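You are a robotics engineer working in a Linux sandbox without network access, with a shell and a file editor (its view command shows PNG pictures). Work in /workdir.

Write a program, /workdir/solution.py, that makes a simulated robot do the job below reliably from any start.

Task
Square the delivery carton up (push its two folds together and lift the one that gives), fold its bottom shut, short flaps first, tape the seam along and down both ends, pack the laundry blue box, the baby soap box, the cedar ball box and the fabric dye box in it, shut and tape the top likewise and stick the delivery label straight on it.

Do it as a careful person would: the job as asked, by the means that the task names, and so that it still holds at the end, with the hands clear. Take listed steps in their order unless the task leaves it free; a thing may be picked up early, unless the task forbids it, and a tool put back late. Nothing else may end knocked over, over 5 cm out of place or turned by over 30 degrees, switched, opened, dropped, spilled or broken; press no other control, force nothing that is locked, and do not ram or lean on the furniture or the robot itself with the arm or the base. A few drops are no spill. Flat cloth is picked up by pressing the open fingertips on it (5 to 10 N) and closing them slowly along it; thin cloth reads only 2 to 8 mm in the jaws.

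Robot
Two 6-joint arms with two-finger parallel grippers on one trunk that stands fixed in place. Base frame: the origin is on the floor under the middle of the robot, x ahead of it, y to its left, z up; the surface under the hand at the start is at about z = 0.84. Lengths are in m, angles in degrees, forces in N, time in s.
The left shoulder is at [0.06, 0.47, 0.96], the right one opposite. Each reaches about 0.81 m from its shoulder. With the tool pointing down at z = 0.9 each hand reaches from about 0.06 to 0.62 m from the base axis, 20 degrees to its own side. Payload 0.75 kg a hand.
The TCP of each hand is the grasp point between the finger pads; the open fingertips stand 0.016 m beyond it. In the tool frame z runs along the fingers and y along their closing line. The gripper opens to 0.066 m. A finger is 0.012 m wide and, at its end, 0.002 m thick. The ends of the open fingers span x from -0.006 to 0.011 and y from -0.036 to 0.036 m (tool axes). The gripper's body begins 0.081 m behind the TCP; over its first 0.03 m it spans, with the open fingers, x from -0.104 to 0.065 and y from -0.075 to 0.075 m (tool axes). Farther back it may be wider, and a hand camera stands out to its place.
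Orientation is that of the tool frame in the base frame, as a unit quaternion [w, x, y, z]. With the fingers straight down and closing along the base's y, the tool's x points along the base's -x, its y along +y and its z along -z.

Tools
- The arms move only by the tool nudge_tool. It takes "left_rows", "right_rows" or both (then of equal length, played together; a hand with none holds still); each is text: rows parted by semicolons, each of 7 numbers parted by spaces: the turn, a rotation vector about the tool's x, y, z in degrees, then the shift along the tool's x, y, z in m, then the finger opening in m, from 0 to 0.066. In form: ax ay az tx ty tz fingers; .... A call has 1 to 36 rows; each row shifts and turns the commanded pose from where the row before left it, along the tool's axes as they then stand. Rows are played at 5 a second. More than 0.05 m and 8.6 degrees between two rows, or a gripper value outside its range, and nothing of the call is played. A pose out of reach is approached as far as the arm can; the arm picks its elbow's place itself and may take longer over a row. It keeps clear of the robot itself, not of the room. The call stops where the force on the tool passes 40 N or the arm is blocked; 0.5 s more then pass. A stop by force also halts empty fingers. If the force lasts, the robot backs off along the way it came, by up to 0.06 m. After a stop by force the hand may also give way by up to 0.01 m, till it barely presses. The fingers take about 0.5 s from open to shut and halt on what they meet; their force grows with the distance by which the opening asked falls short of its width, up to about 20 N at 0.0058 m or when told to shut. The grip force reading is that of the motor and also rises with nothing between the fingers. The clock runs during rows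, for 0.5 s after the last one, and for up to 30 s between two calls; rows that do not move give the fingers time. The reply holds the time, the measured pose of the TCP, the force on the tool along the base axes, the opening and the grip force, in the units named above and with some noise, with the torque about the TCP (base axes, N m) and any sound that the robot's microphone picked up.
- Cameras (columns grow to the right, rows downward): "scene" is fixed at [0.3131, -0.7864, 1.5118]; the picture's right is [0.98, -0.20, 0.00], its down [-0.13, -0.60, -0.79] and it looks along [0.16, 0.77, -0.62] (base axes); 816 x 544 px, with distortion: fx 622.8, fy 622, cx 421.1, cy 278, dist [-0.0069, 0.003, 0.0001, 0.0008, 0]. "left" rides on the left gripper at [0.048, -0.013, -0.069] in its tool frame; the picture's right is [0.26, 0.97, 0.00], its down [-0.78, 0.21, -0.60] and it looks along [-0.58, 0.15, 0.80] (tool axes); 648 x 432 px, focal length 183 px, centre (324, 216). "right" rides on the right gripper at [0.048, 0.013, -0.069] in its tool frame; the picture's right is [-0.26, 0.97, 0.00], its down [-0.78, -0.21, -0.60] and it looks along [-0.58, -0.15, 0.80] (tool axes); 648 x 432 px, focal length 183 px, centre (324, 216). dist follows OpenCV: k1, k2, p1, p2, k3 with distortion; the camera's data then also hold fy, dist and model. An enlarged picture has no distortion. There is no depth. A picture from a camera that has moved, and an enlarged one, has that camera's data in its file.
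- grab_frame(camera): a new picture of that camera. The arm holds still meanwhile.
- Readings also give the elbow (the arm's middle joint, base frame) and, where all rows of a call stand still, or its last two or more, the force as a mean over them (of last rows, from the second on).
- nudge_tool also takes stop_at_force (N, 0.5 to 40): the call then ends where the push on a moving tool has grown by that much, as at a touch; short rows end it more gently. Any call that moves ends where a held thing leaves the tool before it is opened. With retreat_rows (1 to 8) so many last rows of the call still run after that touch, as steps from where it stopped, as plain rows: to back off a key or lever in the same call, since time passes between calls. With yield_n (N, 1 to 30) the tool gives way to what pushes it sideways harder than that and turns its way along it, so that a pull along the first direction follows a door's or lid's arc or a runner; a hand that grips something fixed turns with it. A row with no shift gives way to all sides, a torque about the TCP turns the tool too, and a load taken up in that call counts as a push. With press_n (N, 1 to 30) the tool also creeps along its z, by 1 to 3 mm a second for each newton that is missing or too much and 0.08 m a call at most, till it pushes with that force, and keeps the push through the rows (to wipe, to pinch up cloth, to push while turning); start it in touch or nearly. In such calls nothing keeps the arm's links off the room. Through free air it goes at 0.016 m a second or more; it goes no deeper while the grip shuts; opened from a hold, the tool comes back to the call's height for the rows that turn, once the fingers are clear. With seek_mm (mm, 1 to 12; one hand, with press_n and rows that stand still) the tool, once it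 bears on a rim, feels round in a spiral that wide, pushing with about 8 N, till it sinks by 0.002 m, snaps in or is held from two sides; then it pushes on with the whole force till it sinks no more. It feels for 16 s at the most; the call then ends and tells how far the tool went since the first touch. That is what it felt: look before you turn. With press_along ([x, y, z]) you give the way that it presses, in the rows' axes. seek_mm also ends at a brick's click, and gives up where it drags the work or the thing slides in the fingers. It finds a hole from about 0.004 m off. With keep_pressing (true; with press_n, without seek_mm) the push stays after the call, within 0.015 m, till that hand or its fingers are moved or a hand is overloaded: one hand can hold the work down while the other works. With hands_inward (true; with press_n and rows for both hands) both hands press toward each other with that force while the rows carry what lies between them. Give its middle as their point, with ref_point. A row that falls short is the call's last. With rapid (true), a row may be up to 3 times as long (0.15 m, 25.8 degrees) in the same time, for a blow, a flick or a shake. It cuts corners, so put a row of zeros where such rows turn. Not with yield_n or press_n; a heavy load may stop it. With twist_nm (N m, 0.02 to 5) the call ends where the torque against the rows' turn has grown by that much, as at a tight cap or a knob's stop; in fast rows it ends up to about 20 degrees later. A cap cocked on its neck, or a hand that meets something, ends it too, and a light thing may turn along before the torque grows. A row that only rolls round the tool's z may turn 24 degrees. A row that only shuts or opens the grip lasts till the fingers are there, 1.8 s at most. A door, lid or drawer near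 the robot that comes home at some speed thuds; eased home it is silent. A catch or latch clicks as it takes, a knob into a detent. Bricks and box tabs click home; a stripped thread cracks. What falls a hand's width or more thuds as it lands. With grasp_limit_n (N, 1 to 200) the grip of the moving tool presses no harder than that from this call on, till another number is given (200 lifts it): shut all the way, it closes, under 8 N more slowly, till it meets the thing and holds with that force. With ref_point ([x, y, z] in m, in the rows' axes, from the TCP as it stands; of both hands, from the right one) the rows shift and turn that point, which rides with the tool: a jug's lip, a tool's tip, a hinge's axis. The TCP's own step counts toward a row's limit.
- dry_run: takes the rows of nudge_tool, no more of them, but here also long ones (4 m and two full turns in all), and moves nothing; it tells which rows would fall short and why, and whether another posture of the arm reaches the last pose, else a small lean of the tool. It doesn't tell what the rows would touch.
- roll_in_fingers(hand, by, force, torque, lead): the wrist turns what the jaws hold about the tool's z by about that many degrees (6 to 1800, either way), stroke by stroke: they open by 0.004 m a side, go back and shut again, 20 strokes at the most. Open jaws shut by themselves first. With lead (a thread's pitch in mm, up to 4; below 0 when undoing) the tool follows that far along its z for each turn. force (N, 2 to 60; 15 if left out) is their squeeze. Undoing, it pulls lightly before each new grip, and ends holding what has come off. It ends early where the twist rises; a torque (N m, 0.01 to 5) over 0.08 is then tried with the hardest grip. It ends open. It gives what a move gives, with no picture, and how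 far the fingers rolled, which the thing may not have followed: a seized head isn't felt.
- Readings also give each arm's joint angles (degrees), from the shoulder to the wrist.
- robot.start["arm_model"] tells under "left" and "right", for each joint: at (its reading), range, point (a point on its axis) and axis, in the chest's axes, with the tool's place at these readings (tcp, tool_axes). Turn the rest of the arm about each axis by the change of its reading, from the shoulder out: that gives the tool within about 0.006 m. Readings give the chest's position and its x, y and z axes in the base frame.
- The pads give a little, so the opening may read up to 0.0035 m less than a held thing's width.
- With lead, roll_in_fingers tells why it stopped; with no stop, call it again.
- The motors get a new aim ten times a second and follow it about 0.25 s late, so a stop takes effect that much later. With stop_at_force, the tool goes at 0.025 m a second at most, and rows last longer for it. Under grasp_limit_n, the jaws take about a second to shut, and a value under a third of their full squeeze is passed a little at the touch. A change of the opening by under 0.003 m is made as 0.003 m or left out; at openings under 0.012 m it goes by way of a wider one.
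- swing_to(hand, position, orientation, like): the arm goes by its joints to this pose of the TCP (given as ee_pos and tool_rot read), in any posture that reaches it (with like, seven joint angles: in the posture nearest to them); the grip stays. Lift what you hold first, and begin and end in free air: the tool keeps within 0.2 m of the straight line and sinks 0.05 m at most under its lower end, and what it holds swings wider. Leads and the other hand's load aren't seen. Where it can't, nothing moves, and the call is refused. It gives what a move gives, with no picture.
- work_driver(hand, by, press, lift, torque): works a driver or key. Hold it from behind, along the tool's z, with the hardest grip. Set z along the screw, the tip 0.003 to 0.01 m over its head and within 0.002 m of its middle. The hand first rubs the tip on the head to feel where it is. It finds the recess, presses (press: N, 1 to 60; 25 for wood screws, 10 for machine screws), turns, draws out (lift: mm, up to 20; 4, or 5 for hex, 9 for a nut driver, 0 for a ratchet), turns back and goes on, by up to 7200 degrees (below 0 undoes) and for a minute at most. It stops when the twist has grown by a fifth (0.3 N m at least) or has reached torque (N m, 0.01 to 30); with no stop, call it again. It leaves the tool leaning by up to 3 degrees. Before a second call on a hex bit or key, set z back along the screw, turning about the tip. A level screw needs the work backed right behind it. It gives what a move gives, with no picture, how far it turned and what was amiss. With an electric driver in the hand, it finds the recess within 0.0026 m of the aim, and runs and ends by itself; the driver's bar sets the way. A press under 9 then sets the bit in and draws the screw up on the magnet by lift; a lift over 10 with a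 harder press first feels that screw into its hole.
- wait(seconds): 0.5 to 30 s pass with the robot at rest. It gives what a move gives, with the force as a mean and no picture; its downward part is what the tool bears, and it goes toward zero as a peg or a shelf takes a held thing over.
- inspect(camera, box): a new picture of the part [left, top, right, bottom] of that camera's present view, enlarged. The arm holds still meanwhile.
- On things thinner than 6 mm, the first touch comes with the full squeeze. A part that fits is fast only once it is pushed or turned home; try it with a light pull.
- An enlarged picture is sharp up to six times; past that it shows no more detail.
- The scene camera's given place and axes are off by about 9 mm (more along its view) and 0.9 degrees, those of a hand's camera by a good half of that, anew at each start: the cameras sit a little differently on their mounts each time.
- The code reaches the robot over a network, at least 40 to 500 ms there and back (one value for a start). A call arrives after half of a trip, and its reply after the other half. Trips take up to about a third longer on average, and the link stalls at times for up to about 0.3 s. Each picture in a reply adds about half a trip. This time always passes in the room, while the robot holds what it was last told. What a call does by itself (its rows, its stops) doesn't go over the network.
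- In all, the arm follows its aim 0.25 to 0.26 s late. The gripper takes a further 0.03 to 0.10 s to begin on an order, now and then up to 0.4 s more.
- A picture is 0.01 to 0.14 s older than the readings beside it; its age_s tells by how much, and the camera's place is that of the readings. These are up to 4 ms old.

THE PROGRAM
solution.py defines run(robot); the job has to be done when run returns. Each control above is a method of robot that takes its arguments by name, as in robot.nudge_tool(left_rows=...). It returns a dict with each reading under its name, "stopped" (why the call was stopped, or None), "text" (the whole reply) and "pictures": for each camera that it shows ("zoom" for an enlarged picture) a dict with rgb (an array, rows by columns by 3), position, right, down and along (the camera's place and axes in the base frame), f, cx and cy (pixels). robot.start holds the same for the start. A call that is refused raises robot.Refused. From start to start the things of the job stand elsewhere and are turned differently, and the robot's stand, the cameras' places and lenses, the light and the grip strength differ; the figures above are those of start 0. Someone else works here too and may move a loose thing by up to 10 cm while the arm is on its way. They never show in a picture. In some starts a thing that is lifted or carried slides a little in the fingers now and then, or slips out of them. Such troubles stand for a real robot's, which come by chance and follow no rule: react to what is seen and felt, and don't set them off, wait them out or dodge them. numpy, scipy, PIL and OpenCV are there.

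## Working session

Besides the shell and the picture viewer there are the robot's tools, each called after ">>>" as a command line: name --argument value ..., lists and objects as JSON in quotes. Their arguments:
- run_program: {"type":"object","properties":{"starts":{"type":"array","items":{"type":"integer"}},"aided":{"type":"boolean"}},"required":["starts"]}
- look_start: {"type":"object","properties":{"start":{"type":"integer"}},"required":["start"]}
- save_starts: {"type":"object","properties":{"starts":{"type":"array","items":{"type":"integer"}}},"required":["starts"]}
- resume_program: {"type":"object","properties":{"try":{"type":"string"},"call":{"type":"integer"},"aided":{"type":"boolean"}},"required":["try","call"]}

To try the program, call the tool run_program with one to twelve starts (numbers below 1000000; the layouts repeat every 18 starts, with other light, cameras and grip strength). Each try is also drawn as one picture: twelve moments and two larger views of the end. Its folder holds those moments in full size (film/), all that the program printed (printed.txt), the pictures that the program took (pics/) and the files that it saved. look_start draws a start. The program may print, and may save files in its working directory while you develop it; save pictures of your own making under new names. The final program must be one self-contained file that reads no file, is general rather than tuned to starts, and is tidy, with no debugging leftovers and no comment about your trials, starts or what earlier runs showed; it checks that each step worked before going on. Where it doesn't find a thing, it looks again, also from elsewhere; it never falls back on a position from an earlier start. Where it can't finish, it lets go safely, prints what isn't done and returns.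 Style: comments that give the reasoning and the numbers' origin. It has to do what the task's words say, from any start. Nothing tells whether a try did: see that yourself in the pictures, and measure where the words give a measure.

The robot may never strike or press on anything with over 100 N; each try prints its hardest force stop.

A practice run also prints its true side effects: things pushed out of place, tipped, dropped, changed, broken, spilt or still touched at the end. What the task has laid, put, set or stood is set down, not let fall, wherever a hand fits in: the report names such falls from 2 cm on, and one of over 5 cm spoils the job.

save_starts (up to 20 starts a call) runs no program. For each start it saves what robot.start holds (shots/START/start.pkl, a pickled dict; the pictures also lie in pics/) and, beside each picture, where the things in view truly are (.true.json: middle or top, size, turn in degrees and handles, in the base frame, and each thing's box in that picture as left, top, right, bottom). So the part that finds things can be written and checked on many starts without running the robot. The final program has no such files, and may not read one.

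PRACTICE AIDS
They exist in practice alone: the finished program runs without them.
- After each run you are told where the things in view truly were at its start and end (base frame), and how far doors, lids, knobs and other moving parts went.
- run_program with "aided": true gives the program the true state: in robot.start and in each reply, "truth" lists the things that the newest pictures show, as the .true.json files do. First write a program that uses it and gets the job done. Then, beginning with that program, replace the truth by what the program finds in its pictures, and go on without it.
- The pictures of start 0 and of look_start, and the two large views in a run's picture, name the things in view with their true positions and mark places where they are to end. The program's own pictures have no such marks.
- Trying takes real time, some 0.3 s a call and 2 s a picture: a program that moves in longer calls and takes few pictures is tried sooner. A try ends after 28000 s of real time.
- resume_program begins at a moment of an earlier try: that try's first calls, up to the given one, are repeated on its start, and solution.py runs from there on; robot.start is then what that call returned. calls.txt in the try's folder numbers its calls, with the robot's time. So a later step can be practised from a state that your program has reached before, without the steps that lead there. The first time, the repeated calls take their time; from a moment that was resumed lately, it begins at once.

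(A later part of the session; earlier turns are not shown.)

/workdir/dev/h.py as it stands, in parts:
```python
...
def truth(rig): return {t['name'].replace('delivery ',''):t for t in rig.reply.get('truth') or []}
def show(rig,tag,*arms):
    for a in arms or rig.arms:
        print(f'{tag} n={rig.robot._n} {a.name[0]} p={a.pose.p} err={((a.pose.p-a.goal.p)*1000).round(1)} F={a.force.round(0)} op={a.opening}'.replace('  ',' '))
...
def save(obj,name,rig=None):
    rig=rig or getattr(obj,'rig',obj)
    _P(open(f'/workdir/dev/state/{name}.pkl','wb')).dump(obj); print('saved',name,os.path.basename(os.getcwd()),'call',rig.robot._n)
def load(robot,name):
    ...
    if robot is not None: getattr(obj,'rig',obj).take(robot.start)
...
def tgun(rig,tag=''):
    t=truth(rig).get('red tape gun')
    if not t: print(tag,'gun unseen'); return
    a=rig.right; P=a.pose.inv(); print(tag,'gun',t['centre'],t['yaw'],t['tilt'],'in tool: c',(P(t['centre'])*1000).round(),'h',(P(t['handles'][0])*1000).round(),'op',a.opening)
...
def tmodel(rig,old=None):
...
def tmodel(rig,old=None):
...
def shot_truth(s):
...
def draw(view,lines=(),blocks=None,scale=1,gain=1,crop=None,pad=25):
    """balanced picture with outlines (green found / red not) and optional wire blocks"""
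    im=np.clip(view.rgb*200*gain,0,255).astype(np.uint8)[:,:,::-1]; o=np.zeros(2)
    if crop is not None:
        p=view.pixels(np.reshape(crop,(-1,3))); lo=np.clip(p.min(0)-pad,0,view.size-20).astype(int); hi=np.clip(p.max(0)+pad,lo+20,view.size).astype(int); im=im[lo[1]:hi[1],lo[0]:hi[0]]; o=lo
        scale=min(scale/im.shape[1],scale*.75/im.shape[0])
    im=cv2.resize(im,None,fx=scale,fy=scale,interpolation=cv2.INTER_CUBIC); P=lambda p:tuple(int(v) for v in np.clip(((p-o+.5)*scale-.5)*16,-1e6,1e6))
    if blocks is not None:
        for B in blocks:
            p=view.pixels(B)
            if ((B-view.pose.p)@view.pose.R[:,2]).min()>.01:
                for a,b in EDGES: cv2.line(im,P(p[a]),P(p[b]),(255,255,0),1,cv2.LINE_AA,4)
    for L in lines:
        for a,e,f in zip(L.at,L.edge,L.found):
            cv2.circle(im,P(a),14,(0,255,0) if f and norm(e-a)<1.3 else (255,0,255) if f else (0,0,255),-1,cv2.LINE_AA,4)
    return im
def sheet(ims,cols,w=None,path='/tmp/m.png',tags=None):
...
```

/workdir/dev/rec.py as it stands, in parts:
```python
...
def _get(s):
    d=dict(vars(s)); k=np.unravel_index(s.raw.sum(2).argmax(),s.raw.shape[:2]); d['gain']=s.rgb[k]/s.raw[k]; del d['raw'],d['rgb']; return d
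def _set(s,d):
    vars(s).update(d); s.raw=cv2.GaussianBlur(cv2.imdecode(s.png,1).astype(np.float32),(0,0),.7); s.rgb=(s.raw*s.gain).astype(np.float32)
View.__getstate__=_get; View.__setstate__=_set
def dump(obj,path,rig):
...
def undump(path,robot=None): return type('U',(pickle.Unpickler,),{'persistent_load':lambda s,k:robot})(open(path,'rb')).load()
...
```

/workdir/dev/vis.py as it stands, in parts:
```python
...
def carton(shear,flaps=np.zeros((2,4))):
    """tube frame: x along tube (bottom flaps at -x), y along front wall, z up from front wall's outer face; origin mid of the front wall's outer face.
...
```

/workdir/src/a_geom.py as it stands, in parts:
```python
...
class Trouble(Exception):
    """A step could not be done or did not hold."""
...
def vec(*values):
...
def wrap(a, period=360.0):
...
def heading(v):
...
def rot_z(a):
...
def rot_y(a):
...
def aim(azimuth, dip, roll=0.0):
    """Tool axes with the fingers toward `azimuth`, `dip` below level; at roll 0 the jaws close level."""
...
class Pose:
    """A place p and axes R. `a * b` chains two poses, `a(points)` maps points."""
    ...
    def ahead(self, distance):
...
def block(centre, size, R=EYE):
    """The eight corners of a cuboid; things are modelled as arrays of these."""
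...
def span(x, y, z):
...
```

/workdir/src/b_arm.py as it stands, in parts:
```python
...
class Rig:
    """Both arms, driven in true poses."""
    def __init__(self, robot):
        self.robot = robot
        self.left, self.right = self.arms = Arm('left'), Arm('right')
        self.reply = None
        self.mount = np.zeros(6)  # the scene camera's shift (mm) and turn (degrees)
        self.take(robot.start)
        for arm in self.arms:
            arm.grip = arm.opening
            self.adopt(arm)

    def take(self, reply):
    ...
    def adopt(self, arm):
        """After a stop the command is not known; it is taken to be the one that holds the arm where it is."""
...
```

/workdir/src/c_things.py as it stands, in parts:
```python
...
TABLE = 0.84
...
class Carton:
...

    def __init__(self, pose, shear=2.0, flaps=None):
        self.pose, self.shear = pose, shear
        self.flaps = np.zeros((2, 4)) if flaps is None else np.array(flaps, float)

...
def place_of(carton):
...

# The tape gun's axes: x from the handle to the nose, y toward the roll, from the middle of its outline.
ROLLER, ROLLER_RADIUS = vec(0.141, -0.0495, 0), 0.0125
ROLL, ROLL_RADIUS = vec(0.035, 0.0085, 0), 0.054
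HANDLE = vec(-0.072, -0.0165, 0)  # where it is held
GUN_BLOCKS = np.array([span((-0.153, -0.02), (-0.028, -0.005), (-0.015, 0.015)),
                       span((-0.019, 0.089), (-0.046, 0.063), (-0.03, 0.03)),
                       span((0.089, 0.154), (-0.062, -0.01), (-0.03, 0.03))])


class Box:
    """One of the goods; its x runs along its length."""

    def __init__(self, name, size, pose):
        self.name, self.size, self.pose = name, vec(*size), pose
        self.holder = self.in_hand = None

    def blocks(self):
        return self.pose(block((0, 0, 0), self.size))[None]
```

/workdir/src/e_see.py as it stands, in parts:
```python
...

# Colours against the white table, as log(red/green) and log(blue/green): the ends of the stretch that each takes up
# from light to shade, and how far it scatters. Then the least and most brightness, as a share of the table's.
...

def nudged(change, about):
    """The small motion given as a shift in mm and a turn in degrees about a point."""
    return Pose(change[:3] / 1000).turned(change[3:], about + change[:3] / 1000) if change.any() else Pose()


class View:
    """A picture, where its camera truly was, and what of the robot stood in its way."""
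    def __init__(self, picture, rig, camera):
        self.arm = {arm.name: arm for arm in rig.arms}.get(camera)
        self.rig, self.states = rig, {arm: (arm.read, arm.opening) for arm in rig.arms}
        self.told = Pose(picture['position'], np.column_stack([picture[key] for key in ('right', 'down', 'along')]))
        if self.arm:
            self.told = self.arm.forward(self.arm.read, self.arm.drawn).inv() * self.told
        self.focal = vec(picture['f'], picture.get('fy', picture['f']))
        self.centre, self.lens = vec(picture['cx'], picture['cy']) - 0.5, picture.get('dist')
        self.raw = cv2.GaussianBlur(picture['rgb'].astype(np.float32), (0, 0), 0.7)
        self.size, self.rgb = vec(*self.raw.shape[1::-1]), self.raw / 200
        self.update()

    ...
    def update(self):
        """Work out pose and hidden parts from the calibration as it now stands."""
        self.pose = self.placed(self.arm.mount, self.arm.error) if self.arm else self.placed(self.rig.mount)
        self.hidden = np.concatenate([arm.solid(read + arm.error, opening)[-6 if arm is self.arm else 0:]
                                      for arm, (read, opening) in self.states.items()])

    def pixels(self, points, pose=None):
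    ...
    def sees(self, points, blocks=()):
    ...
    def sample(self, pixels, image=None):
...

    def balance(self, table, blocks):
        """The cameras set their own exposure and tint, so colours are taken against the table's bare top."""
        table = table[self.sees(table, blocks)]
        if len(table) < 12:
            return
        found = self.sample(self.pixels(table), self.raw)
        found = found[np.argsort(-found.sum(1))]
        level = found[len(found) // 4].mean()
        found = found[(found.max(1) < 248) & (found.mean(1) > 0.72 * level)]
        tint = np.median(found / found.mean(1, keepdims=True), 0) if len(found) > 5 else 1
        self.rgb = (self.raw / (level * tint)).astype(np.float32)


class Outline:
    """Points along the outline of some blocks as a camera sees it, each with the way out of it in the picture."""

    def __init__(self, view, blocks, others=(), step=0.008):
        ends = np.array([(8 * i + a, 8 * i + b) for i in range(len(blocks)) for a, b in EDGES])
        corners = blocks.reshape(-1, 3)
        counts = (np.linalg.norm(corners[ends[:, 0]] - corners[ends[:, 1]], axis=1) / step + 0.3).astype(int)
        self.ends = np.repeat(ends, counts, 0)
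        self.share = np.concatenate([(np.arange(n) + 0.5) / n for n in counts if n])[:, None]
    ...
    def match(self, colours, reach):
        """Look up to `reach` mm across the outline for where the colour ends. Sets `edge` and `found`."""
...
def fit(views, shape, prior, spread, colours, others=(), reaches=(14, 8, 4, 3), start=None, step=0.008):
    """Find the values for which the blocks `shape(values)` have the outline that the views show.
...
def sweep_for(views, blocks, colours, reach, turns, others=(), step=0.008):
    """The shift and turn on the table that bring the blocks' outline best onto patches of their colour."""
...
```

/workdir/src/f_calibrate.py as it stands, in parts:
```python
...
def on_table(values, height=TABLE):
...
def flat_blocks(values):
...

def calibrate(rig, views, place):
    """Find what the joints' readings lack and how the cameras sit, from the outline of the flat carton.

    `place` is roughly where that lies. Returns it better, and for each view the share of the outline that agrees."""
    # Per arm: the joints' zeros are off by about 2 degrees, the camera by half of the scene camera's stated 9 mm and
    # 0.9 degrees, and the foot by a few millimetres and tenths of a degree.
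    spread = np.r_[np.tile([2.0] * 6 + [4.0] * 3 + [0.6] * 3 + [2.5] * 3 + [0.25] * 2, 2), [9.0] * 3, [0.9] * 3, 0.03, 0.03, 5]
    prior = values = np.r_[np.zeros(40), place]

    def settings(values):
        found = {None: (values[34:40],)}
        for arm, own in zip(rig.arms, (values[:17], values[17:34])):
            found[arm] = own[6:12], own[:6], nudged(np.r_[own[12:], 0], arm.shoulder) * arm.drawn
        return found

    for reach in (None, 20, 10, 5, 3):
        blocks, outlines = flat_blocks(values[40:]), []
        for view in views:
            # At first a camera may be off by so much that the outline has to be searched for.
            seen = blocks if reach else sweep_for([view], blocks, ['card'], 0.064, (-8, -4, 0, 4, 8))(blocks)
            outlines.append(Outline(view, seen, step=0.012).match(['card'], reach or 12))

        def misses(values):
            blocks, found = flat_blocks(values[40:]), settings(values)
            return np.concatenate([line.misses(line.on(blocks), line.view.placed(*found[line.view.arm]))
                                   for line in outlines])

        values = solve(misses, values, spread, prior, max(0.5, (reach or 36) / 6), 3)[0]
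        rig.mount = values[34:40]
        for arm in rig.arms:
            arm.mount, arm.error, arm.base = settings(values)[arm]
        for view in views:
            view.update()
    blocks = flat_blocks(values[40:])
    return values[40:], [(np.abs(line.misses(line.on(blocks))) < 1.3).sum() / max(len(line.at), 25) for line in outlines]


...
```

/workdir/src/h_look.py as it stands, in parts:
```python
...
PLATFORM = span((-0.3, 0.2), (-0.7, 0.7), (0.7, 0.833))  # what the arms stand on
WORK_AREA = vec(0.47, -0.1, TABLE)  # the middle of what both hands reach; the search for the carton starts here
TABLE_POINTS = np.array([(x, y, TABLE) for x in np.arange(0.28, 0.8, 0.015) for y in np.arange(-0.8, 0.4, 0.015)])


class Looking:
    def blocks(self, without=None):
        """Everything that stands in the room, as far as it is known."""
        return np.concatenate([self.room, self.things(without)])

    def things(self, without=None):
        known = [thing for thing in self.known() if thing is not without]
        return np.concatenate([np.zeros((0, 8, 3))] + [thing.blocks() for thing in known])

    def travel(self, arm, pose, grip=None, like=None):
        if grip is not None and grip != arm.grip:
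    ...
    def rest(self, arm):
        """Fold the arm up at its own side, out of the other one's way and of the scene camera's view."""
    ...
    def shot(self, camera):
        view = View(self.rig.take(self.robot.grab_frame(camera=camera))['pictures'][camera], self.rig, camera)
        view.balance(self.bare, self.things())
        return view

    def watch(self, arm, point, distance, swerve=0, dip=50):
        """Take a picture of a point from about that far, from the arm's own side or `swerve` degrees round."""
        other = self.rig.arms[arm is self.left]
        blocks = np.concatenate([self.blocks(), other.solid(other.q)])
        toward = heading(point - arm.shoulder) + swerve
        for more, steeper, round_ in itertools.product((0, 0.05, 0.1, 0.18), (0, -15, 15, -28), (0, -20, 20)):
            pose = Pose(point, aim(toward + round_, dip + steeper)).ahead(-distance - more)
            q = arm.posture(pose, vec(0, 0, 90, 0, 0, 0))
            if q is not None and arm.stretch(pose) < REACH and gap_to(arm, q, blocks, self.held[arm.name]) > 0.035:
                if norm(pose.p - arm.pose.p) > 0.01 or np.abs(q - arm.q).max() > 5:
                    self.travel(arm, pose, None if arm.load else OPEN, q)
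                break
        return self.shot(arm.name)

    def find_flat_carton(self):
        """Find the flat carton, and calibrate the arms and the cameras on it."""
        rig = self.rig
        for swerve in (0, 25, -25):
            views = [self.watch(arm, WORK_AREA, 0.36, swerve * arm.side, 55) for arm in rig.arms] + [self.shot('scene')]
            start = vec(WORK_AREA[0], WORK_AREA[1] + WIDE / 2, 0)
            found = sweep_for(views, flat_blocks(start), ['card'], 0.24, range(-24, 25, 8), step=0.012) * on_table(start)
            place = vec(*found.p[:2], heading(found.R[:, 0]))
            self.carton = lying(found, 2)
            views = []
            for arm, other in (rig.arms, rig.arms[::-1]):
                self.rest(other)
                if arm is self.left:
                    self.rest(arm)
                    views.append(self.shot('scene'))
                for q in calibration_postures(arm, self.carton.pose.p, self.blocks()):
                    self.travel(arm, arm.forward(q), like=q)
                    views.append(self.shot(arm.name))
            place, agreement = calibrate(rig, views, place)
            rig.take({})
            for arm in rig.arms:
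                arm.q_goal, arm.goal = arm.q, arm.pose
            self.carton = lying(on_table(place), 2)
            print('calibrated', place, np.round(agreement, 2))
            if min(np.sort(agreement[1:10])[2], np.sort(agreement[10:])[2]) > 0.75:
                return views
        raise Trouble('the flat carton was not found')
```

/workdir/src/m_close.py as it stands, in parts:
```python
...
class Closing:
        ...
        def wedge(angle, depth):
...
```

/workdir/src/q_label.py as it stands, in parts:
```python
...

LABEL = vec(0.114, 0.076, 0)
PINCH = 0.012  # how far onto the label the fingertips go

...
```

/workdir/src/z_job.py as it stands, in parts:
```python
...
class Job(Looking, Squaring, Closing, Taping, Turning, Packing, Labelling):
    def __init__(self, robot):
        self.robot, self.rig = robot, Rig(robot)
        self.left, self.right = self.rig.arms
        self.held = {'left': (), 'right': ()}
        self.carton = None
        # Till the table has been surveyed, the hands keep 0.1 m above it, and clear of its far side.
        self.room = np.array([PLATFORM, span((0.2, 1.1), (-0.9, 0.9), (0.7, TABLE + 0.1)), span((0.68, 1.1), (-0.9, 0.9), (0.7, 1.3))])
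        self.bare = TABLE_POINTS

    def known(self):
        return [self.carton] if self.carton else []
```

View /tmp/m.png

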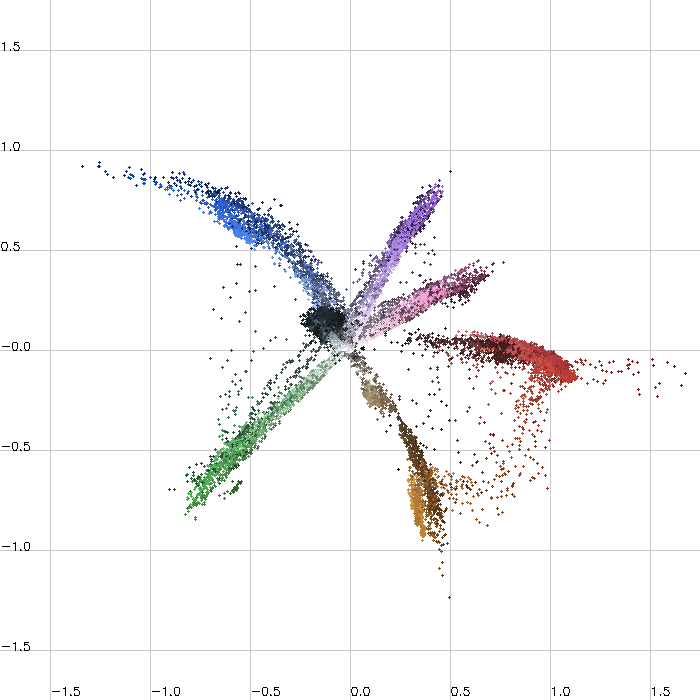

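```bash
cd /workdir; python3 - <<'E'
s=open('src/e_see.py').read()
old=s[s.index("# Colours against"):s.index("def nudged")]
new='''# Colours as log(red/green) and log(blue/green), measured in pictures: the ends of the stretch that each takes up from
# light to shade, and how far it scatters. Then its least and most brightness; the table's white reads 180 to 255.
COLOURS = {
    'card': ((0.11, -0.22), (0.2, -0.33), 0.085, 22, 240),
    'tape': ((0.29, -0.47), (0.43, -0.95), 0.12, 20, 240),
    'red': ((0.55, 0.02), (1.25, -0.12), 0.17, 20, 240),
    'blue': ((-0.33, 0.45), (-0.9, 0.85), 0.17, 20, 240),
    'pink': ((0.22, 0.16), (0.7, 0.42), 0.1, 30, 255),
    'green': ((-0.3, -0.25), (-0.8, -0.8), 0.15, 20, 240),
    'purple': ((0.17, 0.38), (0.45, 0.85), 0.12, 20, 255),
    'grey': ((-0.1, 0.09), (-0.12, 0.13), 0.075, 40, 150),
    'white': ((-0.02, 0.01), (-0.02, 0.02), 0.09, 140, 300),
    'dark': ((0, 0), (0, 0), 1.0, 1, 70),
}
CARD_TINT = vec(0.125, 0, -0.24)  # how card reads in a camera without a cast


def likeness(rgb, names):
    """From 0 to 1: how much colours look like one of those named."""
    log = np.log(rgb + 4)
    chroma, bright = log[..., ::2] - log[..., 1:2], rgb.mean(-1)
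    best = 0
    for name in names:
        start, end, scatter, darkest, brightest = COLOURS[name]
        way = vec(*end) - start
        off = chroma - start
        off = off - np.clip(off @ way / (way @ way + 1e-9), 0, 1)[..., None] * way
        lit = np.clip((bright / darkest - 0.8) / 0.3, 0, 1) * np.clip((1.1 - bright / brightest) / 0.2, 0, 1)
        best = np.maximum(best, lit / (1 + ((off * off).sum(-1) / scatter ** 2) ** 2))
    return best


'''
s=s.replace(old,new)
s=s.replace("        self.arm = {arm.name: arm for arm in rig.arms}.get(camera)\n","        self.camera, self.arm = camera, {arm.name: arm for arm in rig.arms}.get(camera)\n")
s=s.replace("        self.size, self.rgb = vec(*self.raw.shape[1::-1]), self.raw / 200\n","        self.size = vec(*self.raw.shape[1::-1])\n")
s=s.replace('''"""Work out pose and hidden parts from the calibration as it now stands."""
''','''"""Work out colours, pose and hidden parts from the calibration as it now stands."""
        self.rgb = self.raw * np.float32(self.rig.tints[self.camera])
''')
s=s[:s.index("    def balance(self")].rstrip()+"\n\n\n"+s[s.index("class Outline:"):]
open('src/e_see.py','w').write(s)
s=open('src/b_arm.py').read()
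s=s.replace("        self.take(robot.start)","        self.tints = dict.fromkeys(('scene', 'left', 'right'), (1, 1, 1))\n        self.take(robot.start)")
open('src/b_arm.py','w').write(s)
s=open('src/f_calibrate.py').read()
s=s.replace(".match(['card'], reach or 12)",".match(['card', 'dark'], reach or 12)")
s=s.replace('''        for view in views:
            view.update()
''','''        for camera in rig.tints:
            rig.tints[camera] = tint_of([view for view in views if view.camera == camera], on_table(values[40:]))
        for view in views:
            view.update()
''')
s=s.replace('''def calibrate(rig''','''def tint_of(views, place):
    """The gains for red, green and blue that take a camera's cast out, judged by the flat carton at that place."""
    points = place([(x, y, 0.01) for x in np.linspace(-0.1, 0.1, 9) for y in np.linspace(-0.23, 0.08, 13)])
    found = np.log(np.concatenate([view.sample(view.pixels(points), view.raw)[view.sees(points)] for view in views]) + 4)
    cast = np.median(found - found[:, 1:2], 0) - CARD_TINT if len(found) > 15 else 0 * X
    return np.exp(-np.clip(cast, -0.1, 0.1))


def calibrate(rig''')
open('src/f_calibrate.py','w').write(s)
s=open('src/h_look.py').read()
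s=s.replace('''        view = View(self.rig.take(self.robot.grab_frame(camera=camera))['pictures'][camera], self.rig, camera)
        view.balance(self.bare, self.things())
        return view''','''        return View(self.rig.take(self.robot.grab_frame(camera=camera))['pictures'][camera], self.rig, camera)''')
s=s.replace("TABLE_POINTS = np.array([(x, y, TABLE) for x in np.arange(0.28, 0.8, 0.015) for y in np.arange(-0.8, 0.4, 0.015)])\n","")
s=s.replace("pose = Pose(point, aim(toward + round_, dip + steeper)).ahead(-distance - more)","pose = Pose(point, aim(toward + round_, dip + steeper)) * Pose((-0.04, 0, -distance - more))")
open('src/h_look.py','w').write(s)
s=open('src/z_job.py').read().replace("        self.bare = TABLE_POINTS\n",""); open('src/z_job.py','w').write(s)
s=open('dev/rec.py').read()
s=s.replace("k=np.unravel_index(s.raw.sum(2).argmax(),s.raw.shape[:2]); d['gain']=s.rgb[k]/s.raw[k];","d['gain']=np.float32(s.rig.tints[s.camera]);").replace("s.rgb=(s.raw*s.gain).astype(np.float32)","s.rgb=(s.raw*(s.gain if s.gain.max()>.1 else 1)).astype(np.float32)")
open('dev/rec.py','w').write(s)
s=open('dev/h.py').read().replace("view.rgb*200*gain","view.rgb*gain"); open('dev/h.py','w').write(s)
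E
cd dev; cat > t1.py <<'E'
from rec import *
class R0: pass
O=[]
for s in range(36):
    r=R0(); r.start=pickle.load(open(f'/workdir/shots/{s}/start.pkl','rb')); rig=Rig(r); T=shot_truth(s); p=vec(*T['carton left wall']['centre'])-(0,.035,.008)
    O.append([np.log(tint_of([View(r.start['pictures'][c],rig,c)],Pose(p)))[::2] for c in rig.tints])
O=np.array(O); print(np.percentile(O,[0,5,50,95,100],axis=0).reshape(5,6))
for s in (4,6,17):
    j,V,X_=undump(f'/workdir/runs/087_start{s}/survey.pkl'); rig=j.rig; rig.tints=dict.fromkeys(('scene','left','right'),(1,1,1)); rig.mount*=0
    for a in rig.arms: a.error=np.zeros(6); a.mount=np.zeros(6); a.base=a.drawn
    for v in V: v.update()
    p0=vec(*X_[-1].truth['carton']['centre'][:2],0); p,sh=calibrate(rig,V,p0+(.01,.01,2)); print(s,p-p0,np.round(sh,2))
E
python3 t1.py
```

```text
[[-0.087 -0.067 -0.036 -0.038 -0.094 -0.05 ]
 [-0.077 -0.031 -0.029 -0.027 -0.052 -0.025]
 [-0.006  0.017  0.     0.    -0.01   0.023]
 [ 0.04   0.065  0.009  0.058  0.029  0.083]
 [ 0.055  0.072  0.026  0.086  0.056  0.091]]
4 [ 0.    -0.004 -0.42 ] [1.   0.98 0.89 1.   0.98 0.98 0.99 0.99 0.97 0.99 1.   1.   0.97 0.89 0.92 0.96 1.   1.   1.  ]
6 [ 0.01  -0.008 -1.102] [0.98 0.97 0.8  1.   0.93 0.9  0.71 1.   0.92 0.83 0.93 0.77 1.   0.97 1.   1.   0.99 0.   1.  ]
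17 [-0.003 -0.003 -0.369] [1.   0.94 0.98 1.   0.81 0.97 0.99 1.   0.99 0.97 0.96 1.   1.   0.97 0.98 0.82 1.   1.   1.  ]
```

```bash
cd /workdir; python3 - <<'E'
s=open('src/e_see.py').read()
s=s.replace("""    'tape': (""","""    'tan': ((0.12, -0.25), (0.12, -0.25), 0.14, 60, 240),  # card, before a camera's cast is known
    'tape': (""")
s+='''

def spot(views, colours, corner, far_corner, height, size):
    """Where, at that height between two corners, a patch of about that size has most of the colours."""
    xs, ys = (np.arange(a, b, 0.008) for a, b in zip(corner, far_corner))
    points = np.array([(x, y, height) for x in xs for y in ys])
    total, count = 0, 1.0
    for view in views:
        seen = view.sees(points)
        total, count = total + seen * likeness(view.sample(view.pixels(points)), colours), count + seen
    score = cv2.blur((total / count).reshape(len(xs), len(ys)), (round(size / 0.008),) * 2)
    return points[score.argmax()]
'''
open('src/e_see.py','w').write(s)

s=open('src/f_calibrate.py').read()
old="""        for camera in rig.tints:
            rig.tints[camera] = tint_of([view for view in views if view.camera == camera], on_table(values[40:]))
"""
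s=s.replace(old,"")
s=s.replace("    for reach in (None, 20, 10, 5, 3):\n","""    def adopt(values):
        rig.mount = values[34:40]
        for arm in rig.arms:
            arm.mount, arm.error, arm.base = settings(values)[arm]
        for camera in rig.tints:
            rig.tints[camera] = tint_of([view for view in views if view.camera == camera], on_table(values[40:]))
        for view in views:
            view.update()

    adopt(values)
    for reach in (None, 20, 10, 5, 3):
""")
s=s.replace("""        rig.mount = values[34:40]
        for arm in rig.arms:
            arm.mount, arm.error, arm.base = settings(values)[arm]
        for view in views:
            view.update()
    blocks""","""        adopt(values)
    blocks""")
open('src/f_calibrate.py','w').write(s)

s=open('src/c_things.py').read()
s=s[:s.index("GUN_BLOCKS =")]+'''GUN_BLOCKS = np.array([span((-0.153, -0.02), (-0.028, -0.005), (-0.015, 0.015)),
                       span((-0.019, 0.089), (-0.046, 0.063), (-0.03, 0.03)),
                       span((0.089, 0.154), (-0.062, -0.01), (-0.03, 0.03))])
# What shows red or orange of it: the handle, and the roll as a prism of 20 sides.
GUN_SHAPE = np.array([span((-0.153, -0.033), (-0.0275, -0.0055), (-0.015, 0.015))]
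                     + [block(ROLL, (1.99 * ROLL_RADIUS, 0.315 * ROLL_RADIUS, 0.048), rot_z(a)) for a in range(0, 180, 18)])
BOARD = 0.011  # the boards' thickness
LABEL = vec(0.114, 0.076, 0.0004)
FEEDER = vec(0.118, 0.12, 0.075)
GOODS = (('laundry blue box', 'blue', (0.07, 0.042, 0.036)), ('baby soap box', 'pink', (0.08, 0.046, 0.034)),
         ('cedar ball box', 'green', (0.074, 0.044, 0.038)), ('fabric dye box', 'purple', (0.066, 0.04, 0.032)))


class Thing:
    """A rigid thing: a cuboid of that size with x along its length, unless its parts are given."""

    def __init__(self, name, colours, size, parts=None, shape=None):
        self.name, self.colours, self.size = name, colours, vec(*size)
        self.parts = block((0, 0, 0), size)[None] if parts is None else parts
        self.shape = self.parts if shape is None else shape  # the parts that have its colours
        self.pose = self.holder = self.in_hand = None

    def blocks(self):
        return (self.holder.pose * self.in_hand if self.holder else self.pose)(self.parts)
'''
open('src/c_things.py','w').write(s)
s=open('src/q_label.py').read().replace("LABEL = vec(0.114, 0.076, 0)\n",""); open('src/q_label.py','w').write(s)

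s=open('src/h_look.py').read()
s=s.replace("flat_blocks(start), ['card']","flat_blocks(start), ['tan']")
s=s.replace('''        known = [thing for thing in self.known() if thing is not without]
        return np.concatenate([np.zeros((0, 8, 3))] + [thing.blocks() for thing in known])
''','''        known = [thing for thing in (self.carton, self.gun, self.label, self.feeder, *self.boards, *self.boxes)
                 if thing and thing.pose and thing is not without and (carried or not thing.holder)]
        return np.concatenate([np.zeros((0, 8, 3))] + [thing.blocks() for thing in known])
''').replace("def things(self, without=None):","def things(self, without=None, carried=False):")
s+='''
    def fit_thing(self, thing, views, guess, spread=LYING_STILL, **options):
        """The pose near a guess that agrees best with the views, and how well it does."""
        def pose(values):
            return nudged(values, guess.p) * guess

        values, _, agreement = fit(views, lambda values: pose(values)(thing.shape), np.zeros(6), spread, thing.colours,
                                   self.things(thing, True), **options)
        return pose(values), agreement

    def support(self, point):
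        """The height of the table, or of the board, under a point."""
        over = [board for board in self.boards if board.pose
                and (np.abs(board.pose.inv()(point)[:2]) < board.size[:2] / 2).all()]
        return TABLE + BOARD * bool(over)

    def search(self, thing, views, guess, reach, turns, enough=0.6):
        """Look for a thing on the table up to `reach` from a guess. Notes where it is, and tells if it was found."""
        pose, agreement = self.fit_thing(thing, views, guess)
        if agreement < 0.85:
            moved = sweep_for(views, guess(thing.shape), thing.colours, reach, turns, self.things(thing, True),
                              min(0.008, thing.size[1] / 7)) * guess
            pose, agreement = max((pose, agreement), self.fit_thing(thing, views, moved), key=lambda pair: pair[1])
        self.seen(thing, views, pose, agreement)
        if agreement > enough:
            thing.pose = pose
        return agreement > enough

    def survey(self):
        """Find everything on the table."""
        views = self.find_flat_carton()
        flat = self.carton.blocks()
        (near, right, _), (far, left, _) = flat.min((0, 1)), flat.max((0, 1))
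        over_table = [view for view in views if view.pose.p[0] > near]
        (self.table_edge, _), _, agreement = fit(
            over_table, lambda values: Pose((values[0], 0, TABLE), rot_z(values[1]))(span((0, 1), (-1.5, 1.5), (-0.001, 0))[None]),
            vec(near - 0.04, 0), vec(0.05, 1), ['white'], flat, (70, 25, 8, 4), step=0.02)
        print('edge', self.table_edge, agreement)
        corners = (self.table_edge, right - 0.35), (far + 0.1, left + 0.35)
        for swerve in (0, 30, -30):
            roll = spot(views, ['tape'], *corners, TABLE + 0.05, 0.1)
            goods = np.mean([spot(views, box.colours, *corners, TABLE + 0.035, 0.04) for box in self.boxes], 0)
            close = [self.watch(self.right, roll - 0.04 * X, 0.2, swerve + more, dip) for more, dip in ((0, 80), (30, 60))]
            self.rest(self.right)
            close += [self.watch(self.left, goods + 0.06 * X, 0.2, swerve + more, dip) for more, dip in ((30, 55), (0, 70))]
            views += close
            found = [self.search(self.gun, close[:2], Pose(vec(*(roll - ROLL)[:2], TABLE + BOARD + 0.029)), 0.04, range(-40, 41, 10))]
            for box in self.boxes:
                guess = Pose(spot(close[2:], box.colours, *corners, TABLE + BOARD + box.size[2] / 2, 0.04))
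                found.append(self.search(box, close[2:], guess, 0.02, range(0, 180, 15)))
            guess = Pose(spot(views, ['dark'], goods[:2] - (0, 0.15), goods[:2] + (0.3, 0.15), TABLE + BOARD + FEEDER[2] / 2, 0.1))
            found.append(self.search(self.feeder, close[2:] + views[:1], guess, 0.05, range(-20, 21, 10), 0.35))
            top = (self.feeder.pose or guess) * Pose((-0.025, 0, FEEDER[2] / 2))
            found.append(self.search(self.label, close[2:] + views[:1], top, 0.04, range(-10, 11, 5), 0.5))
            for board, middle, pair in zip(self.boards, (roll - ROLL, goods + 0.09 * X), (close[:2], close[2:])):
                found.append(self.search(board, pair + views[:1], Pose(vec(*middle[:2], TABLE + BOARD)), 0.06, range(-20, 21, 5), 0.4))
            if all(found):
                break
        else:
            raise Trouble('not all the things of the job were found')
        # The instruction sheet leans away behind the carton; the hands keep out of that wedge.
        self.room = np.array([PLATFORM, span((self.table_edge, 1.1), (-0.9, 0.9), (0.7, TABLE)),
                              Pose((far + 0.09, (left + right) / 2, TABLE), rot_y(30))(span((0, 0.2), (-0.25, 0.2), (0, 0.35)))])
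        self.gun_home = self.gun.pose

    def seen(self, thing, views, pose, agreement):
        pass
'''
s=s.replace("\n\nclass Looking:","LYING_STILL = vec(15, 15, 0.5, 0.1, 0.1, 8)  # how far a thing on the table may be from its guess: mm and degrees\n\n\nclass Looking:")
open('src/h_look.py','w').write(s)
s=open('src/c_things.py').read()
s=s.replace('''    def __init__(self, pose, shear=2.0, flaps=None):
''','''    name, colours, holder = 'carton', ['card', 'tape'], None

    def __init__(self, pose, shear=2.0, flaps=None):
''')
open('src/c_things.py','w').write(s)
s=open('src/z_job.py').read()
s=s[:s.index("\n    def known")]
s=s.replace("        self.carton = None\n","""        self.carton = None
        self.gun = Thing('tape gun', ['red', 'tape'], (0.306, 0.125, 0.058), GUN_BLOCKS, GUN_SHAPE)
        self.boxes = [Thing(name, [colour], size) for name, colour, size in GOODS]
        self.label, self.feeder = Thing('label', ['white'], LABEL), Thing('label feeder', ['dark'], FEEDER)
        self.boards = [Thing(name, ['grey'], (0.34, wide, BOARD), span((-0.17, 0.17), (-wide / 2, wide / 2), (-BOARD, 0))[None],
                             block((0, 0, 0), (0.34, wide, 0.0004))[None])
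                       for name, wide in (('tape gun board', 0.16), ('goods board', 0.22))]
""")
open('src/z_job.py','w').write(s)
E
cat > dev/job.py <<'E'
"""dev: the real Job, with every look compared with the truth and logged"""
from rec import *
class Dev(Job):
    real=True; gauge=Pose(); n=0; cheat=False; quiet=False
    def __init__(s,robot):
        Job.__init__(s,robot); s.T={}
    def T_(s,views=()):
        T={}
        for v in views: T.update(v.truth)
        T.update(truth(s.rig)); return T
    def shot(s,c):
        v=Job.shot(s,c); s.T.update(v.truth); return v
    def find_flat_carton(s):
        V=Job.find_flat_carton(s)
        if s.T:
            t=tmodel(type('r',(),{'reply':{'truth':list(s.T.values())}})()); s.gauge=place_of(s.carton)*place_of(t).inv(); p=place_of(t).p
            s.gauge=Pose(s.gauge(p)*(1,1,0)+p*Z-rot_z(heading(s.gauge.R[:,0]))@p,rot_z(heading(s.gauge.R[:,0])))
            print('gauge',((s.gauge(p)-p)*1000).round(),round(heading(s.gauge.R[:,0]),1),[a.error.round(1).tolist() for a in s.rig.arms])
        s.log('cal',V); return V
    def log(s,tag,views,*more):
        s.n+=1; os.makedirs('looks',exist_ok=True); dump((s,views,*more),'looks/%03d_%s.pkl'%(s.robot._n,tag.replace(' ','_')),s.rig)
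    def true_pose(s,thing,views=()):
        t=s.T_(views).get({'tape gun':'red tape gun'}.get(thing.name,thing.name))
        if not t: return None,None
        yaw=t['yaw']+(90 if thing.name[-4:] in('abel','eder','oard') else 0)
        return s.gauge*Pose(vec(*t['centre'])+Z*BOARD/2*thing.name.endswith('board'),rot_z(yaw)),t
    def seen(s,thing,views,pose,agreement):
        P,t=s.true_pose(thing,views)
        print(f'[{s.robot._n}] see',thing.name,'%.2f'%agreement,*(['err',((pose.p-P.p)*1000).round(1),'yaw %.1f'%wrap(heading(pose.R[:,0])-heading(P.R[:,0]),180)]+(['tilt',t['tilt']] if t['tilt'] else []) if P else [pose.p]))
        s.log(thing.name,views,thing,pose,P)
E
cat > solution.py <<'E'
import sys; sys.path.insert(0,'/workdir/dev')
from job import *
def run(robot):
    j=Dev(robot); t=time.time()
    try: j.survey()
    except Trouble as e: print('TROUBLE',e)
    save(j,'surveyed%s'%os.getcwd().split('start')[-1]); print(robot._n,time.time()-t)
E
python3 -c "import sys; sys.path.insert(0,'dev'); import job"
```

```text
(no output)
```

>>> run_program --starts '[6,14]' --aided true

```text
start 6: the program ran to its end; ended at 102 s after 76 calls; force stops 0; side effects: none; picture: runs/088_start6/film.png
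truly, at the start (base frame, m): laundry blue box middle [0.437, 0.286, 0.869], turned -88.0 degrees; delivery carton inside top [0.4, -0.015, 0.918], turned -90.0 degrees; baby soap box middle [0.439, 0.177, 0.868], turned -88.0 degrees; cedar ball box middle [0.352, 0.284, 0.87], turned -88.0 degrees; fabric dye box middle [0.354, 0.174, 0.867], turned -88.0 degrees; delivery label middle [0.563, 0.235, 0.926], turned -88.0 degrees; delivery carton front bottom flap middle [0.356, -0.015, 0.842], turned to 0.0 degrees (shut 90.0, open 0.0); delivery carton left bottom flap middle [0.36, 0.02, 0.848], turned to 0.0 degrees (shut 90.0, open 0.0); delivery carton back bottom flap middle [0.356, -0.165, 0.851], turned to 0.0 degrees (shut 90.0, open 0.0); delivery carton right bottom flap middle [0.36, -0.2, 0.844], turned to -0.0 degrees (shut 90.0, open 0.0); delivery carton left wall middle [0.445, 0.02, 0.848], turned to 2.0 degrees (shut 90.0, open 0.0); delivery carton back wall middle [0.445, -0.165, 0.851], turned to 178.0 degrees (shut 90.0, open 0.0); delivery carton right wall middle [0.445, -0.2, 0.844], turned to 2.0 degrees (shut 90.0, open 0.0); goods board middle [0.483, 0.233, 0.845], turned -88.0 degrees; delivery carton left top flap middle [0.53, 0.02, 0.848], turned to 0.0 degrees (shut 90.0, open 0.0); delivery carton front top flap middle [0.534, -0.015, 0.842], turned to 0.0 degrees (shut 90.0, open 0.0)
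truly, at the end (base frame, m): delivery carton middle [0.445, -0.015, 0.842], turned -90.0 degrees; laundry blue box middle [0.437, 0.286, 0.869], turned -88.0 degrees; delivery carton inside top [0.4, -0.015, 0.918], turned -90.0 degrees; baby soap box middle [0.439, 0.177, 0.868], turned -88.0 degrees; cedar ball box middle [0.352, 0.284, 0.87], turned -88.0 degrees; fabric dye box middle [0.354, 0.174, 0.867], turned -88.0 degrees; delivery label middle [0.563, 0.235, 0.926], turned -88.0 degrees; goods board middle [0.483, 0.233, 0.845], turned -88.0 degrees; label feeder middle [0.589, 0.236, 0.888], turned -88.0 degrees; red tape gun middle [0.476, -0.379, 0.88], turned 1.0 degrees; delivery carton left wall middle [0.445, 0.02, 0.848], turned to 2.0 degrees (shut 90.0, open 0.0); delivery carton left bottom flap middle [0.36, 0.02, 0.848], turned to 0.0 degrees (shut 90.0, open 0.0); tape gun board middle [0.477, -0.381, 0.845], turned -89.0 degrees; delivery carton left top flap middle [0.53, 0.02, 0.848], turned to 0.0 degrees (shut 90.0, open 0.0); delivery carton front bottom flap middle [0.356, -0.015, 0.842], turned to 0.0 degrees (shut 90.0, open 0.0); delivery carton front top flap middle [0.534, -0.015, 0.842], turned to 0.0 degrees (shut 90.0, open 0.0)
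truly, parts that move: delivery carton front bottom flap turns from 90 (shut) to 0 (open) degrees: 0 at the start, 0 to 0 on the way, 0 at the end; delivery carton left bottom flap turns from 90 (shut) to 0 (open) degrees: 0 at the start, 0 to 0 on the way, 0 at the end; delivery carton back bottom flap turns from 90 (shut) to 0 (open) degrees: 0 at the start, 0 to 0 on the way, 0 at the end; delivery carton right bottom flap turns from 90 (shut) to 0 (open) degrees: -0 at the start, -0 to -0 on the way, -0 at the end; delivery carton left wall turns from 90 (shut) to 0 (open) degrees: 2 at the start, 2 to 2 on the way, 2 at the end; delivery carton back wall turns from 90 (shut) to 0 (open) degrees: 178 at the start, 178 to 178 on the way, 178 at the end; delivery carton right wall turns from 90 (shut) to 0 (open) degrees: 2 at the start, 2 to 2 on the way, 2 at the end; delivery carton left top flap turns from 90 (shut) to 0 (open) degrees: 0 at the start, 0 to 0 on the way, 0 at the end
calibrated [ 0.455 -0.023 -0.925] [0.97 0.98 0.88 0.95 1.   0.97 0.94 1.   1.   0.63 0.84 0.92 1.   1.   0.78 0.98 1.   1.   1.  ]
gauge [10. -8.  0.] -0.9 [[-1.9, 0.7, -0.7, 2.6, -4.5, -2.0], [-0.8, 0.3, -0.1, -0.7, -0.2, -3.2]]
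edge 0.280616686498689 0.36403508771929827
[59] see tape gun 0.71 err [ 3.5  0.3 -0.1] yaw 1.2
[59] see laundry blue box 0.84 err [ 0.9  0.9 -0. ] yaw -0.4
[59] see baby soap box 0.89 err [ 1.6 -0.3  0. ] yaw -0.4
[59] see cedar ball box 0.72 err [ 1.   1.1 -0.1] yaw -0.2
[59] see fabric dye box 0.56 err [ 1.6  1.2 -0. ] yaw -0.6
[59] see label feeder 0.62 err [ 0.7 -1.2  0.2] yaw -0.0
[59] see label 0.96 err [-1.5  0.2  0.1] yaw -0.5
[59] see tape gun board 0.83 err [-0.6  0.2 -0.4] yaw -0.0
[59] see goods board 0.92 err [ 1.4 -0.  -0.8] yaw -0.6
[68] see tape gun 0.68 err [ 2.8  0.7 -0.1] yaw 1.8
[68] see laundry blue box 0.41 err [-14.2 -12.4   0. ] yaw 89.7
[68] see baby soap box 1.00 err [ 1.   0.7 -0. ] yaw -0.5
[68] see cedar ball box 0.77 err [ 0.4  1.9 -0.1] yaw -1.0
[68] see fabric dye box 0.32 err [ 1.   1.5 -0. ] yaw -0.4
[68] see label feeder 0.51 err [-1.6  1.1  0.2] yaw -1.2
[68] see label 0.95 err [-1.7  0.1  0. ] yaw -0.4
[68] see tape gun board 0.75 err [-1.   0.3 -0.2] yaw 0.5
[68] see goods board 0.89 err [ 2.5  1.9 -0.9] yaw -0.5
[77] see tape gun 0.73 err [ 3.2  0.1 -0.2] yaw 0.6
[77] see laundry blue box 0.95 err [ 0.5  0.9 -0. ] yaw -0.4
[77] see baby soap box 0.96 err [ 1.5 -0.5 -0. ] yaw -0.4
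[77] see cedar ball box 0.00 err [ 289.9 -911.3    0. ] yaw 88.9
[77] see fabric dye box 0.93 err [ 0.9  0.5 -0. ] yaw -1.0
[77] see label feeder 0.58 err [-0.8 -0.1  0.2] yaw -1.4
[77] see label 0.97 err [-1.5  0.5  0.2] yaw -0.6
[77] see tape gun board 0.83 err [-1.2 -0.3 -0.3] yaw -0.5
[77] see goods board 0.92 err [ 1.1 -1.4 -0.6] yaw -0.7
TROUBLE not all the things of the job were found
saved surveyed6 088_start6 call 77
77 79.88932800292969

start 14: the program ran to its end; ended at 93 s after 73 calls; force stops 0; side effects: none; picture: runs/088_start14/film.png
truly, at the start (base frame, m): laundry blue box middle [0.485, 0.143, 0.869], turned -91.0 degrees; delivery carton inside top [0.45, -0.165, 0.918], turned -90.0 degrees; baby soap box middle [0.483, 0.033, 0.868], turned -91.0 degrees; cedar ball box middle [0.4, 0.145, 0.87], turned -91.0 degrees; fabric dye box middle [0.398, 0.035, 0.867], turned -91.0 degrees; delivery label middle [0.609, 0.086, 0.926], turned -91.0 degrees; delivery carton left bottom flap middle [0.41, -0.13, 0.848], turned to 0.0 degrees (shut 90.0, open 0.0); delivery carton front bottom flap middle [0.406, -0.165, 0.842], turned to 0.0 degrees (shut 90.0, open 0.0); delivery carton left wall middle [0.495, -0.13, 0.848], turned to 2.0 degrees (shut 90.0, open 0.0); delivery carton back bottom flap middle [0.406, -0.315, 0.851], turned to 0.0 degrees (shut 90.0, open 0.0); delivery carton right bottom flap middle [0.41, -0.35, 0.844], turned to -0.0 degrees (shut 90.0, open 0.0); delivery carton back wall middle [0.495, -0.315, 0.851], turned to 178.0 degrees (shut 90.0, open 0.0); delivery carton left top flap middle [0.58, -0.13, 0.848], turned to 0.0 degrees (shut 90.0, open 0.0); delivery carton front top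 flap middle [0.584, -0.165, 0.842], turned to 0.0 degrees (shut 90.0, open 0.0); delivery carton right wall middle [0.495, -0.35, 0.844], turned to 2.0 degrees (shut 90.0, open 0.0); delivery carton back top flap middle [0.584, -0.315, 0.851], turned to 0.0 degrees (shut 90.0, open 0.0)
truly, at the end (base frame, m): delivery carton middle [0.495, -0.165, 0.842], turned -90.0 degrees; laundry blue box middle [0.485, 0.143, 0.869], turned -91.0 degrees; delivery carton inside top [0.45, -0.165, 0.918], turned -90.0 degrees; baby soap box middle [0.483, 0.033, 0.868], turned -91.0 degrees; cedar ball box middle [0.4, 0.145, 0.87], turned -91.0 degrees; fabric dye box middle [0.398, 0.035, 0.867], turned -91.0 degrees; delivery label middle [0.609, 0.086, 0.926], turned -91.0 degrees; goods board middle [0.529, 0.088, 0.845], turned -91.0 degrees; label feeder middle [0.635, 0.086, 0.888], turned -91.0 degrees; red tape gun middle [0.519, -0.516, 0.88], turned 0.0 degrees; tape gun board middle [0.52, -0.519, 0.845], turned -90.0 degrees; delivery carton right bottom flap middle [0.41, -0.35, 0.844], turned to -0.0 degrees (shut 90.0, open 0.0); delivery carton back bottom flap middle [0.406, -0.315, 0.851], turned to 0.0 degrees (shut 90.0, open 0.0); delivery carton left wall middle [0.495, -0.13, 0.848], turned to 2.0 degrees (shut 90.0, open 0.0); delivery carton right wall middle [0.495, -0.35, 0.844], turned to 2.0 degrees (shut 90.0, open 0.0); delivery carton left bottom flap middle [0.41, -0.13, 0.848], turned to 0.0 degrees (shut 90.0, open 0.0)
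truly, parts that move: delivery carton left bottom flap turns from 90 (shut) to 0 (open) degrees: 0 at the start, 0 to 0 on the way, 0 at the end; delivery carton front bottom flap turns from 90 (shut) to 0 (open) degrees: 0 at the start, 0 to 0 on the way, 0 at the end; delivery carton left wall turns from 90 (shut) to 0 (open) degrees: 2 at the start, 2 to 2 on the way, 2 at the end; delivery carton back bottom flap turns from 90 (shut) to 0 (open) degrees: 0 at the start, 0 to 0 on the way, 0 at the end; delivery carton right bottom flap turns from 90 (shut) to 0 (open) degrees: -0 at the start, -0 to -0 on the way, -0 at the end; delivery carton back wall turns from 90 (shut) to 0 (open) degrees: 178 at the start, 178 to 178 on the way, 178 at the end; delivery carton left top flap turns from 90 (shut) to 0 (open) degrees: 0 at the start, 0 to 0 on the way, 0 at the end; delivery carton front top flap turns from 90 (shut) to 0 (open) degrees: 0 at the start, 0 to 0 on the way, 0 at the end
calibrated [ 0.491 -0.164 -0.302] [0.93 1.   0.98 0.95 0.89 0.92 1.   0.98 0.98 0.97 0.96 1.   1.   0.89 0.92 0.98 1.   1.   0.8 ]
gauge [-4.  1.  0.] -0.3 [[-0.5, 0.4, -0.2, 1.6, 0.9, -0.4], [-0.0, 0.6, -0.0, 0.2, 1.8, -1.7]]
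edge 0.31507473663041086 0.32727272727272727
[56] see tape gun 0.80 err [ 4.2  0.9 -0.1] yaw 1.4
[56] see laundry blue box 0.98 err [-2.1 -0.4  0. ] yaw 0.1
[56] see baby soap box 0.99 err [-1.8 -1.8 -0.1] yaw 0.1
[56] see cedar ball box 0.09 err [28.2  5.   0. ] yaw -27.9
[56] see fabric dye box 0.52 err [-2.2 -0.9 -0. ] yaw 0.1
[56] see label feeder 0.55 err [-2.1 -1.7  0.2] yaw 0.2
[56] see label 0.92 err [-3.7 -0.7 -0.1] yaw 0.2
[56] see tape gun board 0.83 err [-0.7  2.4 -0.2] yaw 0.2
[56] see goods board 0.84 err [-0.1 -2.4 -0.6] yaw 0.0
[65] see tape gun 0.71 err [ 3.3  1.4 -0.1] yaw 2.3
[65] see laundry blue box 0.94 err [-1.5 -0.3 -0. ] yaw 0.2
[65] see baby soap box 0.98 err [-1.6 -1.3  0. ] yaw -0.0
[65] see cedar ball box 0.27 err [ 2.9 -0.5 -0. ] yaw -14.7
[65] see fabric dye box 0.04 err [40.2 13.2 -0. ] yaw -73.7
[65] see label feeder 0.72 err [-1.9 -1.9  0.1] yaw -0.2
[65] see label 0.91 err [-3.5 -1.1 -0. ] yaw 0.1
[65] see tape gun board 0.64 err [-2.5  3.9  0.2] yaw 0.3
[65] see goods board 0.83 err [ 0.4 -1.1 -0.5] yaw 0.0
[74] see tape gun 0.76 err [ 3.5  1.2 -0.1] yaw 0.7
[74] see laundry blue box 0.93 err [-1.7 -0.2  0. ] yaw 0.1
[74] see baby soap box 0.99 err [-1.4 -0.7 -0.1] yaw -0.0
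[74] see cedar ball box 0.00 err [ 237.6 -920.8    0. ] yaw -88.7
[74] see fabric dye box 0.92 err [-2.1 -1.6 -0.1] yaw -0.4
[74] see label feeder 0.51 err [-3.6  0.8  0.2] yaw -2.1
[74] see label 0.87 err [-2.4  0.  -0.3] yaw 0.0
[74] see tape gun board 0.90 err [ 0.7  0.9 -0.8] yaw -0.1
[74] see goods board 0.84 err [-0.8 -2.7 -0.6] yaw -0.1
TROUBLE not all the things of the job were found
saved surveyed14 088_start14 call 74
74 72.8877227306366
```

```bash
cd /workdir/dev; cat > show.py <<'E'
"""python3 show.py [-t] file-glob... : overlays of logged looks (-t: at the true pose)"""
from job import *
def overlay(path,true=False,w=400):
    j,V,thing,pose,P=undump(path)[:5]; pose=P if true and P else pose
    B=pose.blocks() if isinstance(pose,Carton) else pose(thing.shape); thing=next((t for t in (j.carton,j.gun,j.label,j.feeder,*j.boards,*j.boxes) if t.name==thing.name))
    return [(draw(v,[Outline(v,B,j.things(thing,True),.005).match(thing.colours,4)],crop=B,scale=w),os.path.basename(path)[:14]+' '+v.camera) for v in V]
if __name__=='__main__':
    A=[a for a in sys.argv[1:] if a[0]!='-']; o=[x for a in A for f in sorted(glob.glob('/workdir/runs/'+a+'*')) for x in overlay(f,'-t' in sys.argv)]
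    sheet([i for i,_ in o],4,400,tags=[t for _,t in o])
E
python3 show.py -t 088_start14/looks/056_cedar 088_start14/looks/056_fab 088_start14/looks/056_tape_gun. 088_start6/looks/068_laun 088_start6/looks/059_label.
```

```text
(no output)
```

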